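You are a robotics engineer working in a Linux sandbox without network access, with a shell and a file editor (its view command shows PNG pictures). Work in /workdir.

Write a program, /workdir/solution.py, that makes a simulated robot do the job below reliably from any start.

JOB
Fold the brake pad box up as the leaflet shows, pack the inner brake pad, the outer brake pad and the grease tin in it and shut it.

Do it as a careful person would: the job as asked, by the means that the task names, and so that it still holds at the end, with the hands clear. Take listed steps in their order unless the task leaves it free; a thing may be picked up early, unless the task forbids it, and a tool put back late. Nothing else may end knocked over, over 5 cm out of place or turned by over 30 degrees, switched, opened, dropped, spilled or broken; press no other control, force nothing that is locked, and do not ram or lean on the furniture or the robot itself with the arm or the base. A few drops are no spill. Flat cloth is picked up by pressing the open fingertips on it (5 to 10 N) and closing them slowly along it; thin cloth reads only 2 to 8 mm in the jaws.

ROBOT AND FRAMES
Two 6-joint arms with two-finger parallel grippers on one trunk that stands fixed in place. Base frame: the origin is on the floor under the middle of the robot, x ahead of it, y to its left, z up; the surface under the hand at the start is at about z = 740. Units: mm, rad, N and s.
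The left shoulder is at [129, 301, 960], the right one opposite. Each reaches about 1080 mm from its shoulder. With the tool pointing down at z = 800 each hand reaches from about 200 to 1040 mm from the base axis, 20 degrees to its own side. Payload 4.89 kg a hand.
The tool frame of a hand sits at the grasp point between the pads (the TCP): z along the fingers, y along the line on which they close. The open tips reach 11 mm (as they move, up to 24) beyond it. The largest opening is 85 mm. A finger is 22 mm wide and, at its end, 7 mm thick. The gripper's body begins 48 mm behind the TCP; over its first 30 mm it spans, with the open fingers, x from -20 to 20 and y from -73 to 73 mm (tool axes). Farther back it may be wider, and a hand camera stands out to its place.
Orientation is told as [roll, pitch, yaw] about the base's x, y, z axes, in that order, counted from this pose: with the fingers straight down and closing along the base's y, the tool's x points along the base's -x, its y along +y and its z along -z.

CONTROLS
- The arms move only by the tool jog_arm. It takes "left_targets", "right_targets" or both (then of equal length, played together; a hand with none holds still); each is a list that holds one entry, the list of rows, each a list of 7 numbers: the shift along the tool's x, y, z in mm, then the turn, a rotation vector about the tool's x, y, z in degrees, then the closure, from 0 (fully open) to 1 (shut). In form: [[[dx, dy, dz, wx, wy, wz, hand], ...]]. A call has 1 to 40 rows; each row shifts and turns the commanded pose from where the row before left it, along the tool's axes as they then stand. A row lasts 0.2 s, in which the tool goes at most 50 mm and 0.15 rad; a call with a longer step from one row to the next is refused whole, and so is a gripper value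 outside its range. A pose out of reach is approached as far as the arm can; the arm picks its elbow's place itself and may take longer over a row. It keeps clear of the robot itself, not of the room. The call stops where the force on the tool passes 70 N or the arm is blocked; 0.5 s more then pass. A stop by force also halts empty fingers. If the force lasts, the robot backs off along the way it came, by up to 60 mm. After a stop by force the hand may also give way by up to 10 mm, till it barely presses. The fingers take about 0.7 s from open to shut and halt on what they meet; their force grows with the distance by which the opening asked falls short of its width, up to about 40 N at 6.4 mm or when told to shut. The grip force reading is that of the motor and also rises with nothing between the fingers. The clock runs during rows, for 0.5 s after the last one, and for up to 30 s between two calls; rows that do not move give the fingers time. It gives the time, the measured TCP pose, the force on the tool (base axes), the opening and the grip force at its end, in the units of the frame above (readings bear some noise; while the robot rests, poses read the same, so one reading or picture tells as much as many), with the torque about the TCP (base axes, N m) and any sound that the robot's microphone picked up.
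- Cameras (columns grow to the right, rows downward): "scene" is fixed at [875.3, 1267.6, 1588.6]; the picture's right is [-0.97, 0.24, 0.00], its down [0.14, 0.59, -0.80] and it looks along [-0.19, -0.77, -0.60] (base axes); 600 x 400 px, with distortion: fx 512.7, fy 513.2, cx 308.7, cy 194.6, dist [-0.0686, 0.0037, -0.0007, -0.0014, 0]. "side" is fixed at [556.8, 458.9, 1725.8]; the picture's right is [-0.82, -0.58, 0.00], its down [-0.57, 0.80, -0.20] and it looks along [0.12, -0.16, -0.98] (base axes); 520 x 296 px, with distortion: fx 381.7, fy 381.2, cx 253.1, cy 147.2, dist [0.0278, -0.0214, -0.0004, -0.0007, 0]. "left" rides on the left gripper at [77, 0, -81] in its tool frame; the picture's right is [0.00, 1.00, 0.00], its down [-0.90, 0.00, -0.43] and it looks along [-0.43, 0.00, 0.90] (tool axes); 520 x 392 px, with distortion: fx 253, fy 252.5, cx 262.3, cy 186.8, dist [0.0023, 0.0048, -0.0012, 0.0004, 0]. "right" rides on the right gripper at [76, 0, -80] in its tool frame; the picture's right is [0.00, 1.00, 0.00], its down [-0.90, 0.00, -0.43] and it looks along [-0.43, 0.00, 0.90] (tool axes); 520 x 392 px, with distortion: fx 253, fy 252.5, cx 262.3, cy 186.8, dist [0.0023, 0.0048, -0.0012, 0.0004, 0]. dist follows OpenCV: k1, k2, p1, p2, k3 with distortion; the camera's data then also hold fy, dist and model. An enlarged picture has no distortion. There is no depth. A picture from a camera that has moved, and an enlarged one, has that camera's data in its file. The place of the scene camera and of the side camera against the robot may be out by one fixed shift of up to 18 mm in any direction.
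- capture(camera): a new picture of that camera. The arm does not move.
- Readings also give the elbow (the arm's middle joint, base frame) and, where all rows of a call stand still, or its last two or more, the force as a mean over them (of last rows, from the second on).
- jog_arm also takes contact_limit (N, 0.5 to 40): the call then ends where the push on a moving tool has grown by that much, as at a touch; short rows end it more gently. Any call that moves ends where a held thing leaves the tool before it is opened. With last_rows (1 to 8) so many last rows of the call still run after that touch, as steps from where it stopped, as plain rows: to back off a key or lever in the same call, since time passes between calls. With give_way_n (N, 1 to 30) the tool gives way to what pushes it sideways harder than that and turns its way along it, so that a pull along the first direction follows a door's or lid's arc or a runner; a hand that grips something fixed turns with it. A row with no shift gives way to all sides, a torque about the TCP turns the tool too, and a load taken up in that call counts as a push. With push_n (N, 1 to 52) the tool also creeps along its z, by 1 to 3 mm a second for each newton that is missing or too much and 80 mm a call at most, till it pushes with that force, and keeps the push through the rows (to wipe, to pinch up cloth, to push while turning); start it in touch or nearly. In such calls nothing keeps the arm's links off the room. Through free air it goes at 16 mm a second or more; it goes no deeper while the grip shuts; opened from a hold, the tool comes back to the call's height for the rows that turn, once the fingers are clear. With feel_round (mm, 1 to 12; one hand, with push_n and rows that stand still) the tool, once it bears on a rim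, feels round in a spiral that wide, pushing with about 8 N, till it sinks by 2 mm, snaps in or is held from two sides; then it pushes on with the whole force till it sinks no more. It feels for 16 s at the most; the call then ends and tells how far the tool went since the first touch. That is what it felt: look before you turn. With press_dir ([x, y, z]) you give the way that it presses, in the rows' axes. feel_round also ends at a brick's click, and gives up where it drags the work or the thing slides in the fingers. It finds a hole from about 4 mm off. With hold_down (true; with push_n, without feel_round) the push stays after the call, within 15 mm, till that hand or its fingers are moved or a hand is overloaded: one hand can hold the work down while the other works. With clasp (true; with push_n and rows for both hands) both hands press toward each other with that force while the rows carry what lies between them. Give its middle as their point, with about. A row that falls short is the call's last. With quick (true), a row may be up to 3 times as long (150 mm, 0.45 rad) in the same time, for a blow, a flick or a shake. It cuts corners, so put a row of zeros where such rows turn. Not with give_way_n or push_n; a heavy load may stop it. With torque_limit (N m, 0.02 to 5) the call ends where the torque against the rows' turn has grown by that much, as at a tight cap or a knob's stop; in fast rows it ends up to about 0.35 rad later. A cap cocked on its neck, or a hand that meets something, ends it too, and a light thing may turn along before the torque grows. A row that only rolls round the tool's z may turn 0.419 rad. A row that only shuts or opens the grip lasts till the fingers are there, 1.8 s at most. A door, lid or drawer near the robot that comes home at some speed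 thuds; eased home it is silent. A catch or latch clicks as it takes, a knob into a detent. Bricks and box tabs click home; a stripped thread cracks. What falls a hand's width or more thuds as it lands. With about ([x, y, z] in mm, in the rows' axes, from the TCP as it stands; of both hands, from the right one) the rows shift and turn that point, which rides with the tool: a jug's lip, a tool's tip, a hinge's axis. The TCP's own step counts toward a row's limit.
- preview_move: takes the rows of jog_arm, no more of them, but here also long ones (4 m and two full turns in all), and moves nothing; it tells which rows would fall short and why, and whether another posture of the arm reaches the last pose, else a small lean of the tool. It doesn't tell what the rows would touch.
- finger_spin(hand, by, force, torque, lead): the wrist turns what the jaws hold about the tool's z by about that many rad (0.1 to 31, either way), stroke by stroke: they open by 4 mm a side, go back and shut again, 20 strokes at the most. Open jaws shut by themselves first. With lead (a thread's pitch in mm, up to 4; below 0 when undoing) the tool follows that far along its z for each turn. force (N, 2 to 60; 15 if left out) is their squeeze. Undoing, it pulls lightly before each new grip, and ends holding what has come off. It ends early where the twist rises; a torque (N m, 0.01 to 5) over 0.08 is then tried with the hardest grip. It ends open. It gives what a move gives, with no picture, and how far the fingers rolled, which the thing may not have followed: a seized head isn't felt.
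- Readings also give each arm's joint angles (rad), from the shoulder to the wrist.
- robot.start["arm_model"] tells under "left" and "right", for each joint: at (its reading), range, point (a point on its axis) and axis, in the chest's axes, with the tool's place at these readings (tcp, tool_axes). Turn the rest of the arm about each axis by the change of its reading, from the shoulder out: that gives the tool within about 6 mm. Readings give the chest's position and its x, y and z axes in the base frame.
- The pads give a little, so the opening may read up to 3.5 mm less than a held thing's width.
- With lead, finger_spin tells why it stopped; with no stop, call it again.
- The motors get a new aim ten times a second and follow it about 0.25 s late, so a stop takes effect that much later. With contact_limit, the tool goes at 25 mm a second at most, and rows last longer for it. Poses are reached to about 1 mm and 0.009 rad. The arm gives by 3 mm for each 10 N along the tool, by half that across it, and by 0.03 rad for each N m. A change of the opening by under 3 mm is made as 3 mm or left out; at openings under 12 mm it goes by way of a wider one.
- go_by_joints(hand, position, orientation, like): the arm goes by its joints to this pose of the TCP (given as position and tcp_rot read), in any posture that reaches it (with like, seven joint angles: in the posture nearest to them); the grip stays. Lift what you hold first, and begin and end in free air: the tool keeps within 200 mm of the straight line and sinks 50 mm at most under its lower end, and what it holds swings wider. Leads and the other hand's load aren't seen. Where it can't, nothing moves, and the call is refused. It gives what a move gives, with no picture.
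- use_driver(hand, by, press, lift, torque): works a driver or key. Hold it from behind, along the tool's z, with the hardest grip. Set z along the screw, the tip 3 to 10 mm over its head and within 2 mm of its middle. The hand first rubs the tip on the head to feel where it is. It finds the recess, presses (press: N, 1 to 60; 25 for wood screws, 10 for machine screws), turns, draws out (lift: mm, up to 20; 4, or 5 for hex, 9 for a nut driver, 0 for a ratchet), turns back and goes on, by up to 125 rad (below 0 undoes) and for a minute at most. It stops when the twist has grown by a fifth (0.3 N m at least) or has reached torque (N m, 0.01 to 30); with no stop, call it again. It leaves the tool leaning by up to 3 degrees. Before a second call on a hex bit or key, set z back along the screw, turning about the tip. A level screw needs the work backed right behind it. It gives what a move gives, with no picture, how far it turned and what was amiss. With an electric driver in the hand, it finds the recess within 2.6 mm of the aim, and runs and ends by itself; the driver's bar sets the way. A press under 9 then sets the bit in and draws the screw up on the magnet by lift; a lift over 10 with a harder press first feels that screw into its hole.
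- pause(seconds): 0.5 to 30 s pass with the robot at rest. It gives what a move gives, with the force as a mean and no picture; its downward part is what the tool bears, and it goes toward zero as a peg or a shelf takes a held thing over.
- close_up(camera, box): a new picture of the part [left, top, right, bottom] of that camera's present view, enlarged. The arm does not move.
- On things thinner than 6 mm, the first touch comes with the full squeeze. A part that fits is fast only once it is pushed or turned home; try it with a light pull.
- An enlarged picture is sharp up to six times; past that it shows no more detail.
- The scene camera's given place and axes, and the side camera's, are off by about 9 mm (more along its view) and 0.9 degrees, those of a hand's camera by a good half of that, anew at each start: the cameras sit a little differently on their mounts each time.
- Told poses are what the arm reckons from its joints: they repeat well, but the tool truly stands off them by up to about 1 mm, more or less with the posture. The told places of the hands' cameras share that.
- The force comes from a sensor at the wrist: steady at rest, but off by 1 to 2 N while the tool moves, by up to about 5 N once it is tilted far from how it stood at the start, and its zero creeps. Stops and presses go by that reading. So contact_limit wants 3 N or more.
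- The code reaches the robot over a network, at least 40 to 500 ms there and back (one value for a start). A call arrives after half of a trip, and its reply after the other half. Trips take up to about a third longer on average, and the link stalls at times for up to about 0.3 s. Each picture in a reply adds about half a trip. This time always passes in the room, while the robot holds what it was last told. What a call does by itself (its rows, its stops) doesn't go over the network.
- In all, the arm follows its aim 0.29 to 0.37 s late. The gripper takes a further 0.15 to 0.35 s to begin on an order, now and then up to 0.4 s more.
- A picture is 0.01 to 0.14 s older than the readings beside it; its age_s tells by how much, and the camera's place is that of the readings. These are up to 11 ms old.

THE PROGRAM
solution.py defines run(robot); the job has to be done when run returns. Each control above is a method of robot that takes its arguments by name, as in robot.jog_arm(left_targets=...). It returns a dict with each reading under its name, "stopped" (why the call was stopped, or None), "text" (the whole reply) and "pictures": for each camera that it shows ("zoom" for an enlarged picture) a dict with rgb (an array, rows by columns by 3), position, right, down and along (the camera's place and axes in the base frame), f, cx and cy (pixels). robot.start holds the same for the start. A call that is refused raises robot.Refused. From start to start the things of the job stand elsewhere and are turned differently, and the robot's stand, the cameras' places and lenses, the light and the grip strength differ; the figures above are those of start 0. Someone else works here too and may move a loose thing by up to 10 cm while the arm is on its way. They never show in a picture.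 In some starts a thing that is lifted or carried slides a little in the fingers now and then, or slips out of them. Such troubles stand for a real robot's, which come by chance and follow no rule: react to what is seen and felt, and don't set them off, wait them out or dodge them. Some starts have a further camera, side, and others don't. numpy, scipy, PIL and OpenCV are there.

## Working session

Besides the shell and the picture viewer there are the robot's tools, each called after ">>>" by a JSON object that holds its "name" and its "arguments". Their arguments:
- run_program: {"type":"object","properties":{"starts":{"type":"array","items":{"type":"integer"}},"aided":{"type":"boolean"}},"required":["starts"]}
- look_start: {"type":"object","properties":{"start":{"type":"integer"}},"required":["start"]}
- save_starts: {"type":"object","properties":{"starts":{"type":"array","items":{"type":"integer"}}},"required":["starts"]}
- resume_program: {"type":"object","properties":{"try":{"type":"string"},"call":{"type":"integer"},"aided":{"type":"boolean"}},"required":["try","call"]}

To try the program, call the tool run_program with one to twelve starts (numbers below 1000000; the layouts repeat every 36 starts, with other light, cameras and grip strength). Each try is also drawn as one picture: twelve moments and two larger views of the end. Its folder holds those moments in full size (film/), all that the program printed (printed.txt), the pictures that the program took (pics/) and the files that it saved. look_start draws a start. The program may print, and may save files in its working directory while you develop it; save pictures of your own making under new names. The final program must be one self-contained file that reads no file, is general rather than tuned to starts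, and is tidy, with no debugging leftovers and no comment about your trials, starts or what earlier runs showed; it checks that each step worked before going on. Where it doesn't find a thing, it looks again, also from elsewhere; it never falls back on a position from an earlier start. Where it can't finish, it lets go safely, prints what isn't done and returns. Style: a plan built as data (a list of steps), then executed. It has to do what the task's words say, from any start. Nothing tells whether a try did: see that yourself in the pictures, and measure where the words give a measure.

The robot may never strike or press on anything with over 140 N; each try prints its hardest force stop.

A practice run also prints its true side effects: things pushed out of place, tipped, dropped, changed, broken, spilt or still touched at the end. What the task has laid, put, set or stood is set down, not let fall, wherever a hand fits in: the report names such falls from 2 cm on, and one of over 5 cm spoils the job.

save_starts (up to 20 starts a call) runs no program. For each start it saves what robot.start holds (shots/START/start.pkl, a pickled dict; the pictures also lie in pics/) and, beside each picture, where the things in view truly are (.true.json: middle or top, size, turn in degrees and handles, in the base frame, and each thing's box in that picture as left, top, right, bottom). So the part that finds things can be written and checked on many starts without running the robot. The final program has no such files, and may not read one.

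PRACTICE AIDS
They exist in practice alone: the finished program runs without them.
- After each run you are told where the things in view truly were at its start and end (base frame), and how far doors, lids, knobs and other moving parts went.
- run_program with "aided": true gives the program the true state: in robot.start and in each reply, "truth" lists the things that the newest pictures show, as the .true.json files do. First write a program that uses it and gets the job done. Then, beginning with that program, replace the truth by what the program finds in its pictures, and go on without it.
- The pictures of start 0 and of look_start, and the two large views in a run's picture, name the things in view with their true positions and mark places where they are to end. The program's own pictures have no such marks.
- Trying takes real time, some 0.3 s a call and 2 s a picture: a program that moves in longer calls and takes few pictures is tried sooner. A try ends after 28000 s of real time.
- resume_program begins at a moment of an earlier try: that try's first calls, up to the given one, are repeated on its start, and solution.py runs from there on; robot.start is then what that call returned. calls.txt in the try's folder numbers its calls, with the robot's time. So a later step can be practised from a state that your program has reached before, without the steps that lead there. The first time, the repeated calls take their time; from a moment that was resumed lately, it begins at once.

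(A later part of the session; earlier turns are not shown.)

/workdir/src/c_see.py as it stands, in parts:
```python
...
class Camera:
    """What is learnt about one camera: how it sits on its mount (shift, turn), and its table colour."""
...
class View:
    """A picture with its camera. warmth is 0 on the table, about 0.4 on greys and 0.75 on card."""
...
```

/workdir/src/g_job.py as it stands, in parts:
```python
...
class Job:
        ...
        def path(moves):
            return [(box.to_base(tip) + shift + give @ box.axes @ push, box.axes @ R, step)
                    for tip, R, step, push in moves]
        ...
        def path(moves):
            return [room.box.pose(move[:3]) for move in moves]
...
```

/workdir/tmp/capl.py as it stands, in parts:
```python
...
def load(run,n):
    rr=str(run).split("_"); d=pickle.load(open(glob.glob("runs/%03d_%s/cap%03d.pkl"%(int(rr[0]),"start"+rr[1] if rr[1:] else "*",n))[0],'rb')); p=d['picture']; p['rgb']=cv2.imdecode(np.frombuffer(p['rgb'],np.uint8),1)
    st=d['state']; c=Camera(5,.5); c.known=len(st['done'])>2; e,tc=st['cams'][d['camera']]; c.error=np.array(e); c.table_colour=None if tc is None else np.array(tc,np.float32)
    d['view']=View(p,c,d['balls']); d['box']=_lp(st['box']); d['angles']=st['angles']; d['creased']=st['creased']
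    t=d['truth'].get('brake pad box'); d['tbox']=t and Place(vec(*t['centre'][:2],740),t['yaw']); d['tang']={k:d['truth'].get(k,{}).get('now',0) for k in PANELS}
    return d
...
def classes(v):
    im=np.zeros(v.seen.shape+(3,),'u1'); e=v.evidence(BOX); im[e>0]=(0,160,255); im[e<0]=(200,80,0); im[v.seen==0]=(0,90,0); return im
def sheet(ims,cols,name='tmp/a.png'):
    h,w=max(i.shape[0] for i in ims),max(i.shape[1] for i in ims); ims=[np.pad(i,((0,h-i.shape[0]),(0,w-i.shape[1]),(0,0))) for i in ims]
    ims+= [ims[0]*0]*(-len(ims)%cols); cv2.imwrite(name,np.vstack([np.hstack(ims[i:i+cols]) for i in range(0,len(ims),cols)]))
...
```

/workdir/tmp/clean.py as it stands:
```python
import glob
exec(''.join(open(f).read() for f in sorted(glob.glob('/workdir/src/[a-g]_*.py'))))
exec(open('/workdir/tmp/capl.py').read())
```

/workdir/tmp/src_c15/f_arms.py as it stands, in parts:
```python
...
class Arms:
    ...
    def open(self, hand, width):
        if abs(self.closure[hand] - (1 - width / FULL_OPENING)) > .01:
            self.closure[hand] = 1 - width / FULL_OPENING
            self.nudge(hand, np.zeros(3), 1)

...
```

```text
Not done: learn how the hands' cameras sit; slide the blank within reach; check the cameras where the work is done; fold up the left side; fold up the right side; fold in the left ears; fold in the right ears; fold up the front wall and roll it over the ears; fold the lid's left wing; fold the lid's right wing; fold the lid's flap; crease the lid; raise the back wall; make sure of room for shutting; pack the inner brake pad; pack the outer brake pad; pack the grease tin; shut the lid and tuck in its flap

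start 207: the program ran to its end; ended at 1299 s after 530 calls; force stops 0; side effects: none; picture: runs/108_start207/film.png
truly, at the start (base frame, mm): brake pad box middle [755.0, -44.0, 741.0], turned 86.0 degrees; inner brake pad middle [983.0, -278.0, 749.0], turned -15.0 degrees; brake pad box inside top [753.0, -44.0, 743.0], turned 86.0 degrees; outer brake pad middle [766.0, -277.0, 749.0], turned -176.0 degrees; grease tin middle [515.0, -255.0, 749.0], turned 160.0 degrees; brake pad box right back ear middle [667.0, 75.0, 741.0], turned to 0.0 degrees (shut 90.0, open 0.0); brake pad box right lid wing middle [573.0, 71.0, 741.0], turned to 0.0 degrees (shut 90.0, open 0.0); brake pad box right side middle [762.0, 69.0, 741.0], turned to 0.0 degrees (shut 90.0, open 0.0); brake pad box back wall middle [660.0, -38.0, 741.0], turned to -0.0 degrees (shut 90.0, open 0.0); brake pad box lid middle [569.0, -32.0, 741.0], turned to 0.0 degrees (shut 90.0, open 0.0); brake pad box right front ear middle [860.0, 63.0, 741.0], turned to -0.0 degrees (shut 90.0, open 0.0); brake pad box left lid wing middle [560.0, -135.0, 741.0], turned to 0.0 degrees (shut 90.0, open 0.0); brake pad box lid flap middle [483.0, -27.0, 741.0], turned to 0.0 degrees (shut 90.0, open 0.0); brake pad box left back ear middle [653.0, -150.0, 741.0], turned to 0.0 degrees (shut 90.0, open 0.0); brake pad box front wall middle [851.0, -50.0, 741.0], turned to -0.0 degrees (shut 90.0, open 0.0); brake pad box wall top middle [876.0, -51.0, 741.0], turned to -0.0 degrees (shut 90.0, open 0.0)
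truly, at the end (base frame, mm): brake pad box middle [672.0, -48.0, 741.0], turned 115.0 degrees; inner brake pad middle [691.0, -94.0, 752.0], turned 25.0 degrees; brake pad box inside top [671.0, -49.0, 743.0], turned 115.0 degrees; outer brake pad middle [648.0, -7.0, 752.0], turned -155.0 degrees; grease tin middle [669.0, -50.0, 752.0], turned 155.0 degrees
truly, parts that move: brake pad box right back ear turns from 90 (shut) to 0 (open) degrees: 0 at the start, -78.9 to 158 on the way, 89.4 at the end; brake pad box right lid wing turns from 90 (shut) to 0 (open) degrees: 0 at the start, 0 to 172 on the way, 94.2 at the end; brake pad box right side turns from 90 (shut) to 0 (open) degrees: 0 at the start, 0 to 161.1 on the way, 90.9 at the end; brake pad box back wall turns from 90 (shut) to 0 (open) degrees: -0 at the start, -0.3 to 90.6 on the way, 87.1 at the end; brake pad box lid turns from 90 (shut) to 0 (open) degrees: 0 at the start, -0.2 to 93.4 on the way, 93.4 at the end; brake pad box right front ear turns from 90 (shut) to 0 (open) degrees: -0 at the start, -78.9 to 157.3 on the way, 89.6 at the end; brake pad box left lid wing turns from 90 (shut) to 0 (open) degrees: 0 at the start, 0 to 172 on the way, 96.8 at the end; brake pad box lid flap turns from 90 (shut) to 0 (open) degrees: 0 at the start, 0 to 95.8 on the way, 86 at the end
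The box is folded, packed and shut.

start 208: the program ran to its end; ended at 1235 s after 490 calls; force stops 0; side effects: none; picture: runs/108_start208/film.png
truly, at the start (base frame, mm): brake pad box middle [753.0, -58.0, 741.0], turned 106.0 degrees; inner brake pad middle [926.0, -255.0, 749.0], turned 8.0 degrees; brake pad box inside top [751.0, -59.0, 743.0], turned 106.0 degrees; outer brake pad middle [762.0, -292.0, 749.0], turned -41.0 degrees; grease tin middle [541.0, -299.0, 749.0], turned -26.0 degrees; brake pad box right back ear middle [630.0, 23.0, 741.0], turned to 0.0 degrees (shut 90.0, open 0.0); box leaflet middle [830.0, -468.0, 873.0], turned -178.0 degrees; brake pad box right lid wing middle [543.0, -13.0, 741.0], turned to 0.0 degrees (shut 90.0, open 0.0); brake pad box right side middle [721.0, 50.0, 741.0], turned to 0.0 degrees (shut 90.0, open 0.0); brake pad box lid middle [574.0, -111.0, 741.0], turned to 0.0 degrees (shut 90.0, open 0.0); brake pad box back wall middle [661.0, -86.0, 741.0], turned to -0.0 degrees (shut 90.0, open 0.0); brake pad box lid flap middle [492.0, -136.0, 741.0], turned to 0.0 degrees (shut 90.0, open 0.0); brake pad box right front ear middle [815.0, 78.0, 741.0], turned to -0.0 degrees (shut 90.0, open 0.0); brake pad box left back ear middle [694.0, -194.0, 741.0], turned to 0.0 degrees (shut 90.0, open 0.0); brake pad box left lid wing middle [601.0, -211.0, 741.0], turned to 0.0 degrees (shut 90.0, open 0.0); brake pad box left side middle [785.0, -167.0, 741.0], turned to 0.0 degrees (shut 90.0, open 0.0)
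truly, at the end (base frame, mm): brake pad box middle [634.0, -63.0, 741.0], turned 108.0 degrees; inner brake pad middle [646.0, -111.0, 752.0], turned 19.0 degrees; brake pad box inside top [633.0, -64.0, 743.0], turned 108.0 degrees; outer brake pad middle [616.0, -21.0, 752.0], turned 20.0 degrees; grease tin middle [631.0, -66.0, 752.0], turned -39.0 degrees
truly, parts that move: brake pad box right back ear turns from 90 (shut) to 0 (open) degrees: 0 at the start, -78.4 to 155 on the way, 89.4 at the end; brake pad box right lid wing turns from 90 (shut) to 0 (open) degrees: 0 at the start, 0 to 172 on the way, 95.8 at the end; brake pad box right side turns from 90 (shut) to 0 (open) degrees: 0 at the start, 0 to 160.6 on the way, 91 at the end; brake pad box lid turns from 90 (shut) to 0 (open) degrees: 0 at the start, -0.2 to 95 on the way, 95 at the end; brake pad box back wall turns from 90 (shut) to 0 (open) degrees: -0 at the start, -0.3 to 90.6 on the way, 87.2 at the end; brake pad box lid flap turns from 90 (shut) to 0 (open) degrees: 0 at the start, 0 to 94.2 on the way, 84.6 at the end; brake pad box right front ear turns from 90 (shut) to 0 (open) degrees: -0 at the start, -78.4 to 154.9 on the way, 89.6 at the end; brake pad box left back ear turns from 90 (shut) to 0 (open) degrees: 0 at the start, -78.9 to 158 on the way, 89.4 at the end
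The box is folded, packed and shut.

start 209: the program ran to its end; ended at 1164 s after 470 calls; force stops 0; side effects: none; picture: runs/108_start209/film.png
truly, at the start (base frame, mm): brake pad box middle [645.0, 236.0, 741.0], turned 124.0 degrees; inner brake pad middle [1085.0, 313.0, 749.0], turned -110.0 degrees; brake pad box inside top [643.0, 235.0, 743.0], turned 124.0 degrees; outer brake pad middle [947.0, 267.0, 749.0], turned -83.0 degrees; grease tin middle [838.0, 120.0, 749.0], turned -171.0 degrees; brake pad box left lid wing middle [544.0, 46.0, 741.0], turned to 0.0 degrees (shut 90.0, open 0.0); brake pad box left back ear middle [628.0, 89.0, 741.0], turned to 0.0 degrees (shut 90.0, open 0.0); brake pad box right front ear middle [664.0, 384.0, 741.0], turned to -0.0 degrees (shut 90.0, open 0.0); brake pad box right side middle [582.0, 330.0, 741.0], turned to 0.0 degrees (shut 90.0, open 0.0); brake pad box lid middle [490.0, 133.0, 741.0], turned to 0.0 degrees (shut 90.0, open 0.0); brake pad box lid flap middle [418.0, 86.0, 741.0], turned to 0.0 degrees (shut 90.0, open 0.0); brake pad box front wall middle [725.0, 289.0, 741.0], turned to -0.0 degrees (shut 90.0, open 0.0); brake pad box left side middle [707.0, 142.0, 741.0], turned to 0.0 degrees (shut 90.0, open 0.0); brake pad box wall top middle [745.0, 303.0, 741.0], turned to -0.0 degrees (shut 90.0, open 0.0); brake pad box right back ear middle [503.0, 278.0, 741.0], turned to 0.0 degrees (shut 90.0, open 0.0); brake pad box inner wall middle [766.0, 316.0, 741.0], turned to 0.0 degrees (shut 90.0, open 0.0)
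truly, at the end (base frame, mm): brake pad box middle [621.0, 196.0, 741.0], turned 122.0 degrees; inner brake pad middle [645.0, 154.0, 752.0], turned -148.0 degrees; brake pad box inside top [620.0, 195.0, 743.0], turned 122.0 degrees; outer brake pad middle [590.0, 236.0, 752.0], turned -148.0 degrees; grease tin middle [620.0, 191.0, 752.0], turned -169.0 degrees; brake pad box right side middle [572.0, 273.0, 763.0], turned to 90.7 degrees (shut 90.0, open 0.0); brake pad box right lid wing middle [571.0, 266.0, 765.0], turned to 93.2 degrees (shut 90.0, open 0.0); brake pad box right back ear middle [526.0, 214.0, 763.0], turned to 89.4 degrees (shut 90.0, open 0.0)
truly, parts that move: brake pad box left lid wing turns from 90 (shut) to 0 (open) degrees: 0 at the start, 0 to 172 on the way, 94.4 at the end; brake pad box left back ear turns from 90 (shut) to 0 (open) degrees: 0 at the start, -78.9 to 156.1 on the way, 89.3 at the end; brake pad box right front ear turns from 90 (shut) to 0 (open) degrees: -0 at the start, -78.9 to 156.3 on the way, 89.6 at the end; brake pad box right side turns from 90 (shut) to 0 (open) degrees: 0 at the start, 0 to 161 on the way, 90.7 at the end; brake pad box lid turns from 90 (shut) to 0 (open) degrees: 0 at the start, -0.2 to 95.3 on the way, 95.3 at the end; brake pad box lid flap turns from 90 (shut) to 0 (open) degrees: 0 at the start, 0 to 94.9 on the way, 84.2 at the end; brake pad box front wall turns from 90 (shut) to 0 (open) degrees: -0 at the start, -0.1 to 90.6 on the way, 89.3 at the end; brake pad box left side turns from 90 (shut) to 0 (open) degrees: 0 at the start, 0 to 161.2 on the way, 89.9 at the end
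The box is folded, packed and shut.

start 210: the program ran to its end; ended at 1294 s after 505 calls; force stops 0; side effects: none; picture: runs/108_start210/film.png
truly, at the start (base frame, mm): brake pad box middle [705.0, 416.0, 741.0], turned 119.0 degrees; inner brake pad middle [809.0, 259.0, 749.0], turned 39.0 degrees; brake pad box inside top [703.0, 415.0, 743.0], turned 119.0 degrees; outer brake pad middle [940.0, 405.0, 749.0], turned -139.0 degrees; grease tin middle [734.0, 132.0, 749.0], turned -71.0 degrees; brake pad box right back ear middle [567.0, 468.0, 741.0], turned to 0.0 degrees (shut 90.0, open 0.0); brake pad box right lid wing middle [489.0, 414.0, 741.0], turned to 0.0 degrees (shut 90.0, open 0.0); brake pad box right side middle [649.0, 515.0, 741.0], turned to 0.0 degrees (shut 90.0, open 0.0); brake pad box back wall middle [621.0, 369.0, 741.0], turned to -0.0 degrees (shut 90.0, open 0.0); brake pad box lid middle [542.0, 325.0, 741.0], turned to 0.0 degrees (shut 90.0, open 0.0); brake pad box lid flap middle [467.0, 283.0, 741.0], turned to 0.0 degrees (shut 90.0, open 0.0); brake pad box left lid wing middle [590.0, 234.0, 741.0], turned to 0.0 degrees (shut 90.0, open 0.0); brake pad box right front ear middle [735.0, 562.0, 741.0], turned to -0.0 degrees (shut 90.0, open 0.0); brake pad box left back ear middle [677.0, 271.0, 741.0], turned to 0.0 degrees (shut 90.0, open 0.0); brake pad box front wall middle [788.0, 463.0, 741.0], turned to -0.0 degrees (shut 90.0, open 0.0); brake pad box left side middle [760.0, 317.0, 741.0], turned to 0.0 degrees (shut 90.0, open 0.0)
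truly, at the end (base frame, mm): brake pad box middle [636.0, 206.0, 741.0], turned 114.0 degrees; inner brake pad middle [655.0, 160.0, 752.0], turned 24.0 degrees; brake pad box inside top [635.0, 206.0, 743.0], turned 114.0 degrees; outer brake pad middle [614.0, 250.0, 752.0], turned -157.0 degrees; grease tin middle [635.0, 206.0, 752.0], turned -76.0 degrees; brake pad box right back ear middle [544.0, 239.0, 763.0], turned to 89.3 degrees (shut 90.0, open 0.0); brake pad box right lid wing middle [597.0, 283.0, 766.0], turned to 94.2 degrees (shut 90.0, open 0.0); brake pad box right side middle [599.0, 290.0, 763.0], turned to 90.0 degrees (shut 90.0, open 0.0)
truly, parts that move: brake pad box right back ear turns from 90 (shut) to 0 (open) degrees: 0 at the start, -78.9 to 156.6 on the way, 89.3 at the end; brake pad box right lid wing turns from 90 (shut) to 0 (open) degrees: 0 at the start, 0 to 172 on the way, 94.2 at the end; brake pad box right side turns from 90 (shut) to 0 (open) degrees: 0 at the start, 0 to 160.9 on the way, 90 at the end; brake pad box back wall turns from 90 (shut) to 0 (open) degrees: -0 at the start, -0.3 to 90.6 on the way, 87.2 at the end; brake pad box lid turns from 90 (shut) to 0 (open) degrees: 0 at the start, -0.2 to 94.4 on the way, 94.4 at the end; brake pad box lid flap turns from 90 (shut) to 0 (open) degrees: 0 at the start, 0 to 95.5 on the way, 85.2 at the end; brake pad box left lid wing turns from 90 (shut) to 0 (open) degrees: 0 at the start, 0 to 172 on the way, 93.7 at the end; brake pad box right front ear turns from 90 (shut) to 0 (open) degrees: -0 at the start, -78.9 to 154 on the way, 89.5 at the end
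The box is folded, packed and shut.

start 211: the program ran to its end; ended at 1258 s after 506 calls; force stops 0; side effects: none; picture: runs/108_start211/film.png
truly, at the start (base frame, mm): brake pad box middle [713.0, -162.0, 741.0], turned 93.0 degrees; inner brake pad middle [959.0, -323.0, 749.0], turned 149.0 degrees; brake pad box inside top [712.0, -162.0, 743.0], turned 93.0 degrees; outer brake pad middle [774.0, -348.0, 749.0], turned 143.0 degrees; grease tin middle [534.0, -348.0, 749.0], turned -119.0 degrees; brake pad box right back ear middle [612.0, -55.0, 741.0], turned to 0.0 degrees (shut 90.0, open 0.0); brake pad box right lid wing middle [519.0, -69.0, 741.0], turned to 0.0 degrees (shut 90.0, open 0.0); brake pad box right side middle [707.0, -49.0, 741.0], turned to 0.0 degrees (shut 90.0, open 0.0); brake pad box lid middle [527.0, -172.0, 741.0], turned to 0.0 degrees (shut 90.0, open 0.0); brake pad box back wall middle [618.0, -167.0, 741.0], turned to -0.0 degrees (shut 90.0, open 0.0); brake pad box left lid wing middle [530.0, -275.0, 741.0], turned to 0.0 degrees (shut 90.0, open 0.0); brake pad box lid flap middle [441.0, -177.0, 741.0], turned to 0.0 degrees (shut 90.0, open 0.0); box leaflet middle [727.0, -534.0, 873.0], turned 180.0 degrees; brake pad box right front ear middle [805.0, -44.0, 741.0], turned to -0.0 degrees (shut 90.0, open 0.0); brake pad box left back ear middle [624.0, -280.0, 741.0], turned to 0.0 degrees (shut 90.0, open 0.0); brake pad box front wall middle [809.0, -157.0, 741.0], turned to -0.0 degrees (shut 90.0, open 0.0)
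truly, at the end (base frame, mm): brake pad box middle [615.0, -120.0, 741.0], turned 108.0 degrees; inner brake pad middle [629.0, -165.0, 752.0], turned -162.0 degrees; brake pad box inside top [614.0, -120.0, 743.0], turned 108.0 degrees; outer brake pad middle [598.0, -74.0, 752.0], turned -163.0 degrees; grease tin middle [612.0, -121.0, 752.0], turned -131.0 degrees; brake pad box left back ear middle [568.0, -205.0, 762.0], turned to 89.4 degrees (shut 90.0, open 0.0); brake pad box back wall middle [544.0, -142.0, 763.0], turned to 87.2 degrees (shut 90.0, open 0.0)
truly, parts that move: brake pad box right back ear turns from 90 (shut) to 0 (open) degrees: 0 at the start, -78.9 to 158.5 on the way, 89.4 at the end; brake pad box right lid wing turns from 90 (shut) to 0 (open) degrees: 0 at the start, 0 to 172 on the way, 94.1 at the end; brake pad box right side turns from 90 (shut) to 0 (open) degrees: 0 at the start, 0 to 161 on the way, 90.5 at the end; brake pad box lid turns from 90 (shut) to 0 (open) degrees: 0 at the start, -0.2 to 94.4 on the way, 94.4 at the end; brake pad box back wall turns from 90 (shut) to 0 (open) degrees: -0 at the start, -0.4 to 90.6 on the way, 87.2 at the end; brake pad box left lid wing turns from 90 (shut) to 0 (open) degrees: 0 at the start, 0 to 172 on the way, 96.5 at the end; brake pad box lid flap turns from 90 (shut) to 0 (open) degrees: 0 at the start, 0 to 93.8 on the way, 85.1 at the end; brake pad box right front ear turns from 90 (shut) to 0 (open) degrees: -0 at the start, -78.9 to 157.7 on the way, 89.6 at the end
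The box is folded, packed and shut.
```

View /workdir/runs/108_start206/film.png

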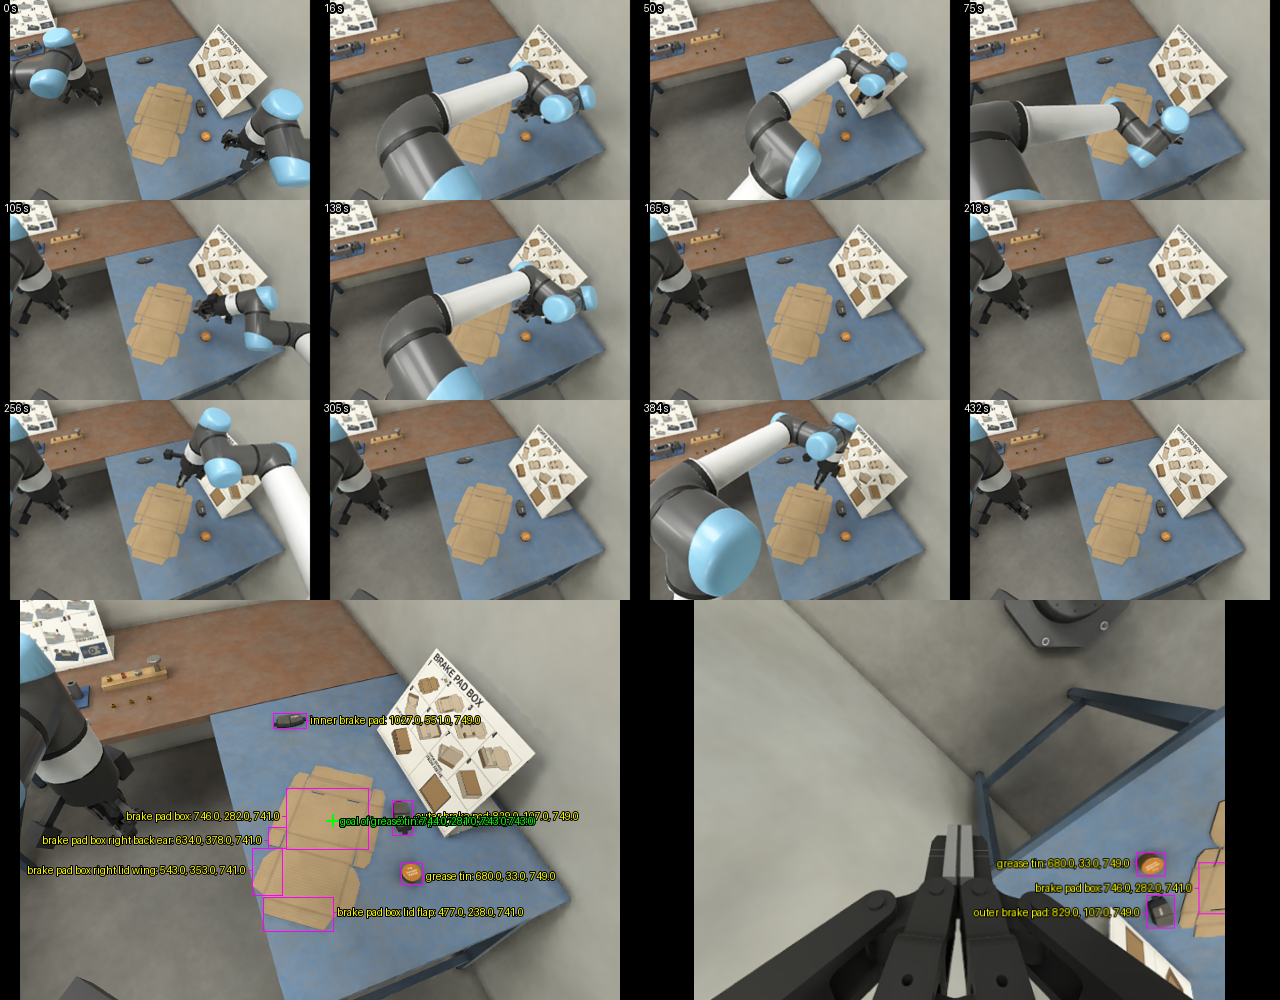

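```bash
cd /workdir; ls runs/108_start206/pics/*.png | tr '\n' ' ' | sed 's#runs/108_start206/pics/##g'; echo; ls runs/108_start201/pics/*.png | tail -12; ls runs/108_start206; cut -c1-220 tmp/fuzz180.out | grep -E 'FAIL|gap|\['; wc -l tmp/fuzz180.out
```

```text
000_left.png 000_right.png 000_scene.png 000_side.png 001_scene.png 002_right.png 003_left.png 004_side.png 008_left.png 011_left.png 013_left.png 017_right.png 020_right.png 022_right.png 026_left.png 029_left.png 030_zoom.png 033_left.png 034_zoom.png 038_left.png 039_zoom.png 042_left.png 044_left.png 047_left.png 049_left.png 053_right.png 056_right.png 058_right.png 062_left.png 065_left.png 066_zoom.png 068_left.png 069_zoom.png 072_left.png 074_left.png 077_left.png 079_left.png 083_right.png 086_right.png 088_right.png 092_left.png 094_left.png 095_zoom.png 098_left.png 099_zoom.png 101_left.png 103_left.png 106_left.png 108_left.png 112_right.png 114_right.png 116_right.png 120_left.png 122_left.png 123_zoom.png 126_left.png 127_zoom.png 129_left.png 131_left.png 134_left.png 136_left.png 140_right.png 142_right.png 144_right.png 148_left.png 150_left.png 151_zoom.png 153_left.png 154_zoom.png 157_left.png 159_left.png 161_left.png 163_left.png 167_right.png 169_right.png 171_right.png 175_left.png 177_left.png 178_zoom.png 180_left.png 181_zoom.png 183_left.png 186_left.png 188_left.png 190_left.png 194_right.png 196_right.png 198_right.png 202_left.png 204_left.png 205_zoom.png 207_left.png 208_zoom.png 210_left.png 212_left.png 215_left.png 217_left.png 220_right.png 222_right.png 225_right.png 
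runs/108_start201/pics/526_right.png
runs/108_start201/pics/534_right.png
runs/108_start201/pics/537_left.png
runs/108_start201/pics/538_zoom.png
runs/108_start201/pics/548_right.png
runs/108_start201/pics/556_right.png
runs/108_start201/pics/559_left.png
runs/108_start201/pics/568_right.png
runs/108_start201/pics/576_right.png
runs/108_start201/pics/579_left.png
runs/108_start201/pics/588_right.png
runs/108_start201/pics/600_left.png
calls.txt
film
film.png
pics
printed.txt
solution.py
36 tmp/fuzz180.out
```

```bash
cd /workdir; python - <<'E'
from PIL import Image
fs=['008_left','011_left','013_left','017_right','020_right','022_right']
ims=[Image.open(f'runs/108_start206/pics/{f}.png') for f in fs]
W,H=ims[0].size
o=Image.new('RGB',(3*W,2*H))
for i,m in enumerate(ims): o.paste(m,((i%3)*W,(i//3)*H))
o.save('tmp/v.png')
E
cat runs/108_start206/pics/022_right.json; sed -n 1,24p runs/108_start206/calls.txt
```

```text
{"position": [597.0, 213.5, 1063.7], "right": [-0.9669, -0.0057, -0.255], "down": [-0.1156, 0.9011, 0.4179], "along": [0.2275, 0.4336, -0.8719], "f": 253.0, "cx": 262.3, "cy": 186.8, "fy": 252.5, "dist": [0.0023, 0.0048, -0.0012, 0.0004, 0], "model": "radial", "age_s": 0.034}1 0.1 s capture
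2 0.5 s capture
3 0.9 s capture
4 1.2 s capture
5 5.7 s jog_arm
6 9.5 s jog_arm
7 9.8 s capture
8 16.1 s jog_arm
9 16.4 s capture
10 20.0 s jog_arm
11 20.2 s capture
12 24.1 s jog_arm
13 28.4 s jog_arm
14 28.6 s capture
15 35.0 s jog_arm
16 35.2 s capture
17 38.1 s jog_arm
18 38.3 s capture
19 43.2 s jog_arm
20 46.9 s jog_arm
21 47.2 s capture
22 49.7 s jog_arm
23 50.0 s capture
24 50.3 s close_up
```

View /workdir/tmp/v.png

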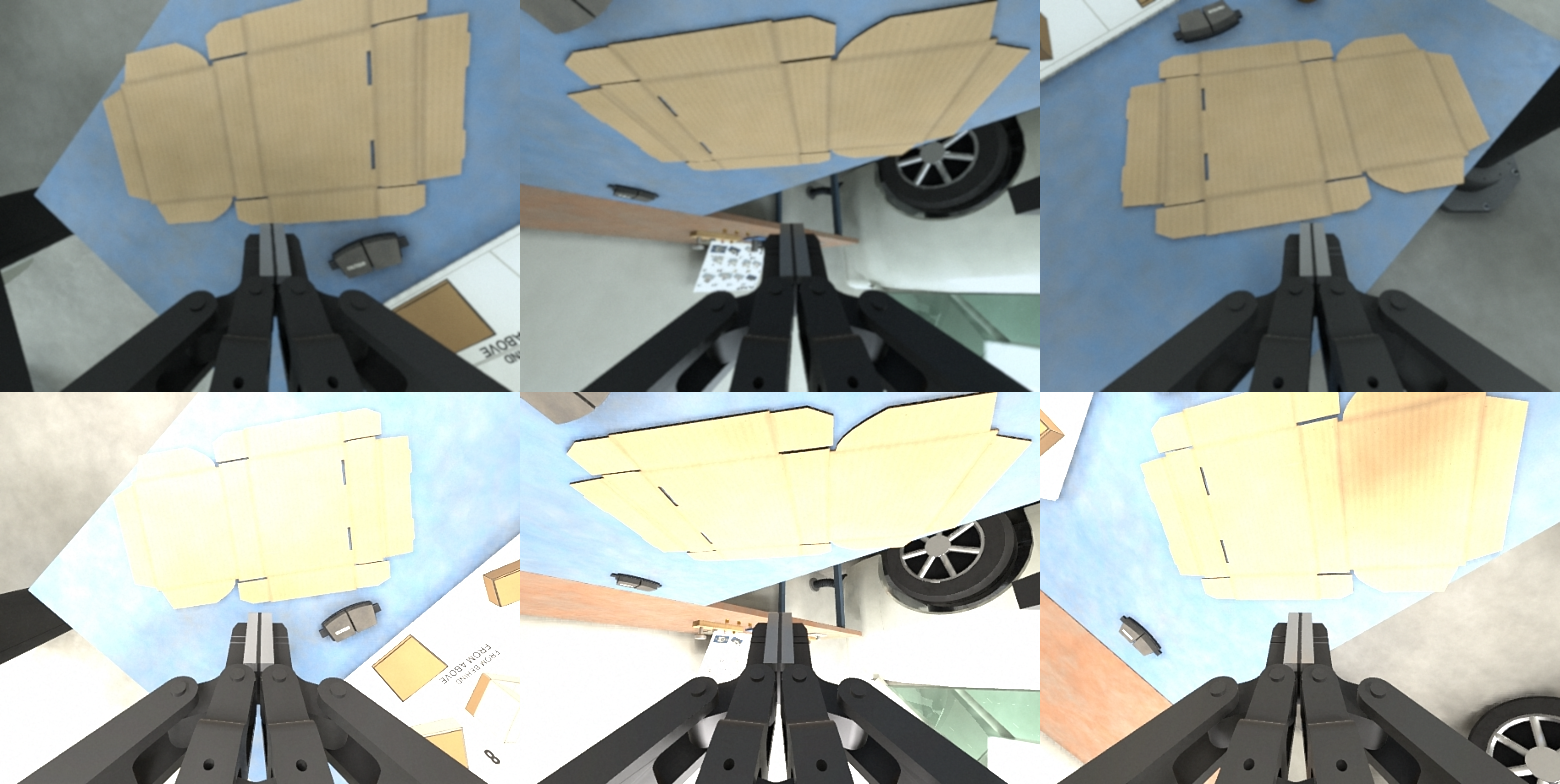

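```bash
cd /workdir; python - <<'E'
from PIL import Image
import numpy as np,glob
fs=['000_left','000_right','002_right','000_scene','000_side','225_right']
ims=[Image.open(f'runs/108_start206/pics/{f}.png').resize((520,392)) for f in fs]
W,H=ims[0].size
o=Image.new('RGB',(3*W,2*H))
for i,m in enumerate(ims): o.paste(m,((i%3)*W,(i//3)*H))
o.save('tmp/v.png')
rows=[]
for d in sorted(glob.glob('runs/*_start*')):
    if int(d[5:8])<95: continue
    for h in ('left','right'):
        fs=sorted(glob.glob(f'{d}/pics/*_{h}.png'))
        if len(fs)<8: continue
        a=[np.asarray(Image.open(f).convert('RGB')) for f in fs[2:8]]
        rows.append((round(np.mean([(x.max(2)>=250).mean() for x in a]),3),d[5:],h,int(np.mean([np.percentile(x[:200,:,0],80) for x in a])),int(np.asarray(Image.open(fs[0]).convert('RGB')).mean())))
rows.sort(reverse=True); print(len(rows)); print(*rows[:12],sep='\n'); rows.sort(key=lambda r:r[3]); print([r[3] for r in rows][::4]); print(rows[:3],rows[-8:])
E
```

```text
140
(np.float64(0.601), '108_start206', 'right', 255, 213)
(np.float64(0.031), '107_start92', 'right', 203, 137)
(np.float64(0.027), '102_start176', 'left', 171, 117)
(np.float64(0.024), '102_start140', 'left', 180, 110)
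(np.float64(0.023), '106_start119', 'left', 211, 106)
(np.float64(0.014), '103_start72', 'right', 185, 127)
(np.float64(0.014), '096_start47', 'left', 164, 130)
(np.float64(0.013), '103_start140', 'left', 178, 110)
(np.float64(0.013), '102_start63', 'right', 184, 117)
(np.float64(0.012), '107_start92', 'left', 175, 91)
(np.float64(0.012), '106_start138', 'left', 191, 111)
(np.float64(0.011), '105_start78', 'left', 202, 118)
[95, 131, 140, 142, 146, 148, 152, 156, 157, 158, 161, 162, 163, 164, 165, 166, 167, 168, 170, 170, 171, 173, 175, 176, 178, 179, 181, 182, 184, 186, 190, 198, 202, 209, 211]
[(np.float64(0.0), '101_start2', 'left', 95, 105), (np.float64(0.0), '099_start46', 'left', 106, 105), (np.float64(0.0), '105_start75', 'right', 123, 85)] [(np.float64(0.003), '103_start67', 'left', 209, 111), (np.float64(0.007), '108_start207', 'left', 210, 111), (np.float64(0.001), '108_start208', 'left', 210, 131), (np.float64(0.023), '106_start119', 'left', 211, 106), (np.float64(0.006), '105_start77', 'left', 211, 128), (np.float64(0.006), '102_start154', 'left', 213, 126), (np.float64(0.002), '102_start58', 'left', 214, 120), (np.float64(0.601), '108_start206', 'right', 255, 213)]
```

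View /workdir/tmp/v.png

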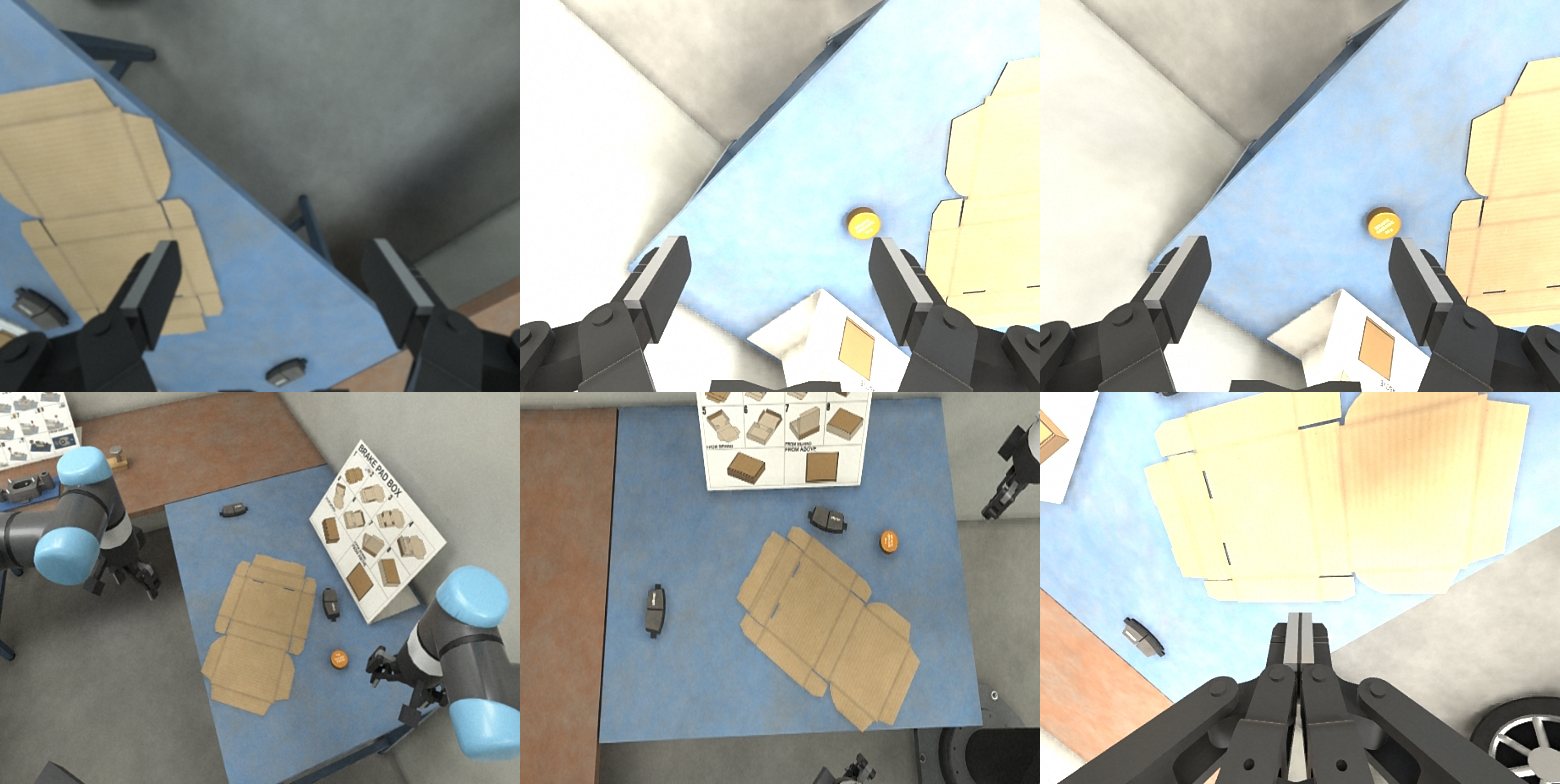

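>>> {"name": "save_starts", "arguments": {"starts": [2000,2001,2002,2003,2004,2005,2006,2007,2008,2009,2010,2011,2012,2013,2014,2015,2016,2017,2018,2019]}}

```text
shots/2000: start.pkl, pics/000_scene.true.json, pics/000_right.true.json, pics/000_left.true.json, pics/000_side.true.json
shots/2001: start.pkl, pics/000_scene.true.json, pics/000_right.true.json, pics/000_left.true.json, pics/000_side.true.json
shots/2002: start.pkl, pics/000_scene.true.json, pics/000_right.true.json, pics/000_left.true.json, pics/000_side.true.json
shots/2003: start.pkl, pics/000_scene.true.json, pics/000_right.true.json, pics/000_left.true.json, pics/000_side.true.json
shots/2004: start.pkl, pics/000_scene.true.json, pics/000_right.true.json, pics/000_left.true.json, pics/000_side.true.json
shots/2005: start.pkl, pics/000_scene.true.json, pics/000_right.true.json, pics/000_left.true.json, pics/000_side.true.json
shots/2006: start.pkl, pics/000_scene.true.json, pics/000_right.true.json, pics/000_left.true.json, pics/000_side.true.json
shots/2007: start.pkl, pics/000_scene.true.json, pics/000_right.true.json, pics/000_left.true.json, pics/000_side.true.json
shots/2008: start.pkl, pics/000_scene.true.json, pics/000_right.true.json, pics/000_left.true.json, pics/000_side.true.json
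shots/2009: start.pkl, pics/000_scene.true.json, pics/000_right.true.json, pics/000_left.true.json, pics/000_side.true.json
shots/2010: start.pkl, pics/000_scene.true.json, pics/000_right.true.json, pics/000_left.true.json, pics/000_side.true.json
shots/2011: start.pkl, pics/000_scene.true.json, pics/000_right.true.json, pics/000_left.true.json, pics/000_side.true.json
shots/2012: start.pkl, pics/000_scene.true.json, pics/000_right.true.json, pics/000_left.true.json, pics/000_side.true.json
shots/2013: start.pkl, pics/000_scene.true.json, pics/000_right.true.json, pics/000_left.true.json, pics/000_side.true.json
shots/2014: start.pkl, pics/000_scene.true.json, pics/000_right.true.json, pics/000_left.true.json, pics/000_side.true.json
shots/2015: start.pkl, pics/000_scene.true.json, pics/000_right.true.json, pics/000_left.true.json, pics/000_side.true.json
shots/2016: start.pkl, pics/000_scene.true.json, pics/000_right.true.json, pics/000_left.true.json, pics/000_side.true.json
shots/2017: start.pkl, pics/000_scene.true.json, pics/000_right.true.json, pics/000_left.true.json, pics/000_side.true.json
shots/2018: start.pkl, pics/000_scene.true.json, pics/000_right.true.json, pics/000_left.true.json, pics/000_side.true.json
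shots/2019: start.pkl, pics/000_scene.true.json, pics/000_right.true.json, pics/000_left.true.json, pics/000_side.true.json
```

```bash
cd /workdir; ls shots | wc -l; df -h . | tail -1; du -sh runs shots
```

```text
76
/dev/vda        252G  7.4G   74G  10% /
5.7G	runs
258M	shots
```

```bash
cd /workdir; cat > tmp/expo.py <<'E'
from PIL import Image
import numpy as np,glob,re,pickle,os
seen={}
for d in sorted(glob.glob('runs/*_start*'))+sorted(glob.glob('shots/*')):
    m=re.search(r'(\d+)$',d)
    if not m: continue
    n=int(m.group(1))
    if n in seen or not os.path.exists(d+'/pics/000_scene.png'): continue
    r={}
    for c in ('scene','side','left','right'):
        f=f'{d}/pics/000_{c}.png'
        if os.path.exists(f):
            a=np.asarray(Image.open(f).convert('RGB')).astype(float); r[c]=(int(a.mean()),round(float((a.max(2)>=250).mean()),2))
    seen[n]=r
print(len(seen), 'without side', sum('side' not in r for r in seen.values()))
for c in ('scene','side','left','right'):
    v=sorted((r[c],n) for n,r in seen.items() if c in r)
    print(c,v[:5],'...',[x[0][0] for x in v[5:-5:12]],v[-5:])
E
python tmp/expo.py; cat runs/108_start206/pics/000_right.json; python - <<'E'
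from PIL import Image
import numpy as np,glob
for f in sorted(glob.glob('/workdir/runs/108_start206/pics/*_right.png')):
    a=np.asarray(Image.open(f).convert('RGB')).astype(float); print(f[-13:],int(a.mean()),round((a.max(2)>=250).mean(),2),a[340:380,150:200].mean().round())
E
```

```text
157 without side 0
scene [((84, 0.0), 205), ((87, 0.0), 1011), ((87, 0.0), 2014), ((89, 0.0), 90), ((89, 0.0), 2003)] ... [90, 97, 101, 103, 105, 107, 108, 111, 115, 118, 123, 128, 132] [((136, 0.04), 74), ((140, 0.06), 1002), ((143, 0.07), 11), ((144, 0.05), 2012), ((154, 0.07), 77)]
side [((79, 0.0), 0), ((87, 0.0), 89), ((87, 0.0), 2004), ((88, 0.0), 68), ((88, 0.0), 80)] ... [89, 94, 96, 99, 101, 103, 105, 108, 111, 114, 118, 125, 132] [((137, 0.03), 21), ((140, 0.04), 91), ((140, 0.08), 154), ((144, 0.06), 85), ((146, 0.06), 2012)]
left [((82, 0.0), 12), ((82, 0.0), 49), ((83, 0.0), 42), ((83, 0.0), 1011), ((83, 0.0), 2003)] ... [83, 89, 92, 94, 96, 98, 100, 102, 105, 108, 110, 118, 126] [((128, 0.01), 1008), ((131, 0.0), 208), ((132, 0.01), 7), ((132, 0.02), 47), ((132, 0.03), 2006)]
right [((73, 0.0), 2), ((80, 0.0), 3), ((82, 0.0), 79), ((82, 0.0), 2010), ((85, 0.0), 75)] ... [86, 93, 96, 101, 102, 104, 106, 108, 111, 115, 118, 122, 131] [((136, 0.05), 91), ((137, 0.08), 92), ((153, 0.08), 14), ((156, 0.11), 50), ((213, 0.68), 206)]
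{"position": [477.3, -83.7, 1055.6], "right": [0.0004, 1.0, 0.0011], "down": [0.9026, -0.0009, 0.4303], "along": [0.4303, 0.0008, -0.9026], "f": 253.0, "cx": 262.3, "cy": 186.8, "fy": 252.5, "dist": [0.0023, 0.0048, -0.0012, 0.0004, 0], "model": "radial", "age_s": 0.045}000_right.png 213 0.68 255.0
002_right.png 195 0.45 251.0
017_right.png 207 0.66 70.0
020_right.png 192 0.62 74.0
022_right.png 197 0.61 64.0
053_right.png 194 0.5 61.0
056_right.png 195 0.64 78.0
058_right.png 194 0.58 62.0
083_right.png 207 0.66 69.0
086_right.png 186 0.56 70.0
088_right.png 191 0.54 61.0
112_right.png 204 0.62 67.0
114_right.png 190 0.6 73.0
116_right.png 185 0.45 57.0
140_right.png 200 0.56 64.0
142_right.png 195 0.64 77.0
144_right.png 191 0.54 60.0
167_right.png 203 0.61 66.0
169_right.png 193 0.63 76.0
171_right.png 191 0.55 61.0
194_right.png 203 0.61 66.0
196_right.png 190 0.6 73.0
198_right.png 196 0.6 64.0
220_right.png 203 0.61 66.0
222_right.png 191 0.61 74.0
225_right.png 196 0.6 64.0
```

```bash
cd /workdir; cat > tmp/ov.py <<'E'
exec(open('/workdir/tmp/clean.py').read())
import json
from PIL import Image
def pic(f):
    p=json.load(open(f+'.json')); p={k:(np.array(v) if isinstance(v,list) else v) for k,v in p.items()}; p['rgb']=np.asarray(Image.open(f+'.png').convert('RGB')); return p
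E
cat tmp/ov.py - > tmp/ov1.py <<'E'
c=Camera(5,.5); ims=[]
for f in ('002','017','020','022'):
    p=pic(f'runs/108_start206/pics/{f}_right'); v=View(p,c,[]); print(f,np.exp(c.table_colour)-4)
    a=p['rgb'].astype(int)
    ims+=[np.clip((np.dstack([a[...,0]-a[...,2]]*3))*2+128,0,255).astype('u1'),classes(v),np.dstack([(a[...,k]>=250)*255 for k in (2,1,0)]).astype('u1')]
    if f=='017':
        print(a[120,40:440:10].tolist())
sheet(ims,3)
E
python tmp/ov1.py
```

```text
002 [192.1 221.9 250.2]
017 [209.4 239.2 254.4]
[[206, 202, 187], [201, 197, 182], [211, 206, 191], [209, 204, 189], [209, 204, 188], [211, 206, 189], [247, 254, 254], [237, 255, 255], [255, 255, 228], [255, 255, 230], [255, 254, 222], [255, 255, 229], [255, 255, 227], [255, 255, 230], [255, 255, 231], [255, 255, 233], [255, 255, 231], [254, 255, 227], [254, 254, 229], [255, 255, 234], [255, 255, 229], [255, 254, 228], [255, 255, 236], [255, 255, 234], [255, 255, 235], [255, 255, 229], [253, 254, 224], [255, 255, 230], [255, 255, 224], [255, 255, 222], [255, 254, 210], [254, 254, 197], [253, 252, 205], [255, 254, 206], [254, 255, 201], [255, 255, 218], [254, 253, 212], [251, 253, 225], [222, 254, 255], [217, 251, 255]]
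020 [208.4 240.4 254.4]
022 [217.  249.  254.6]
```

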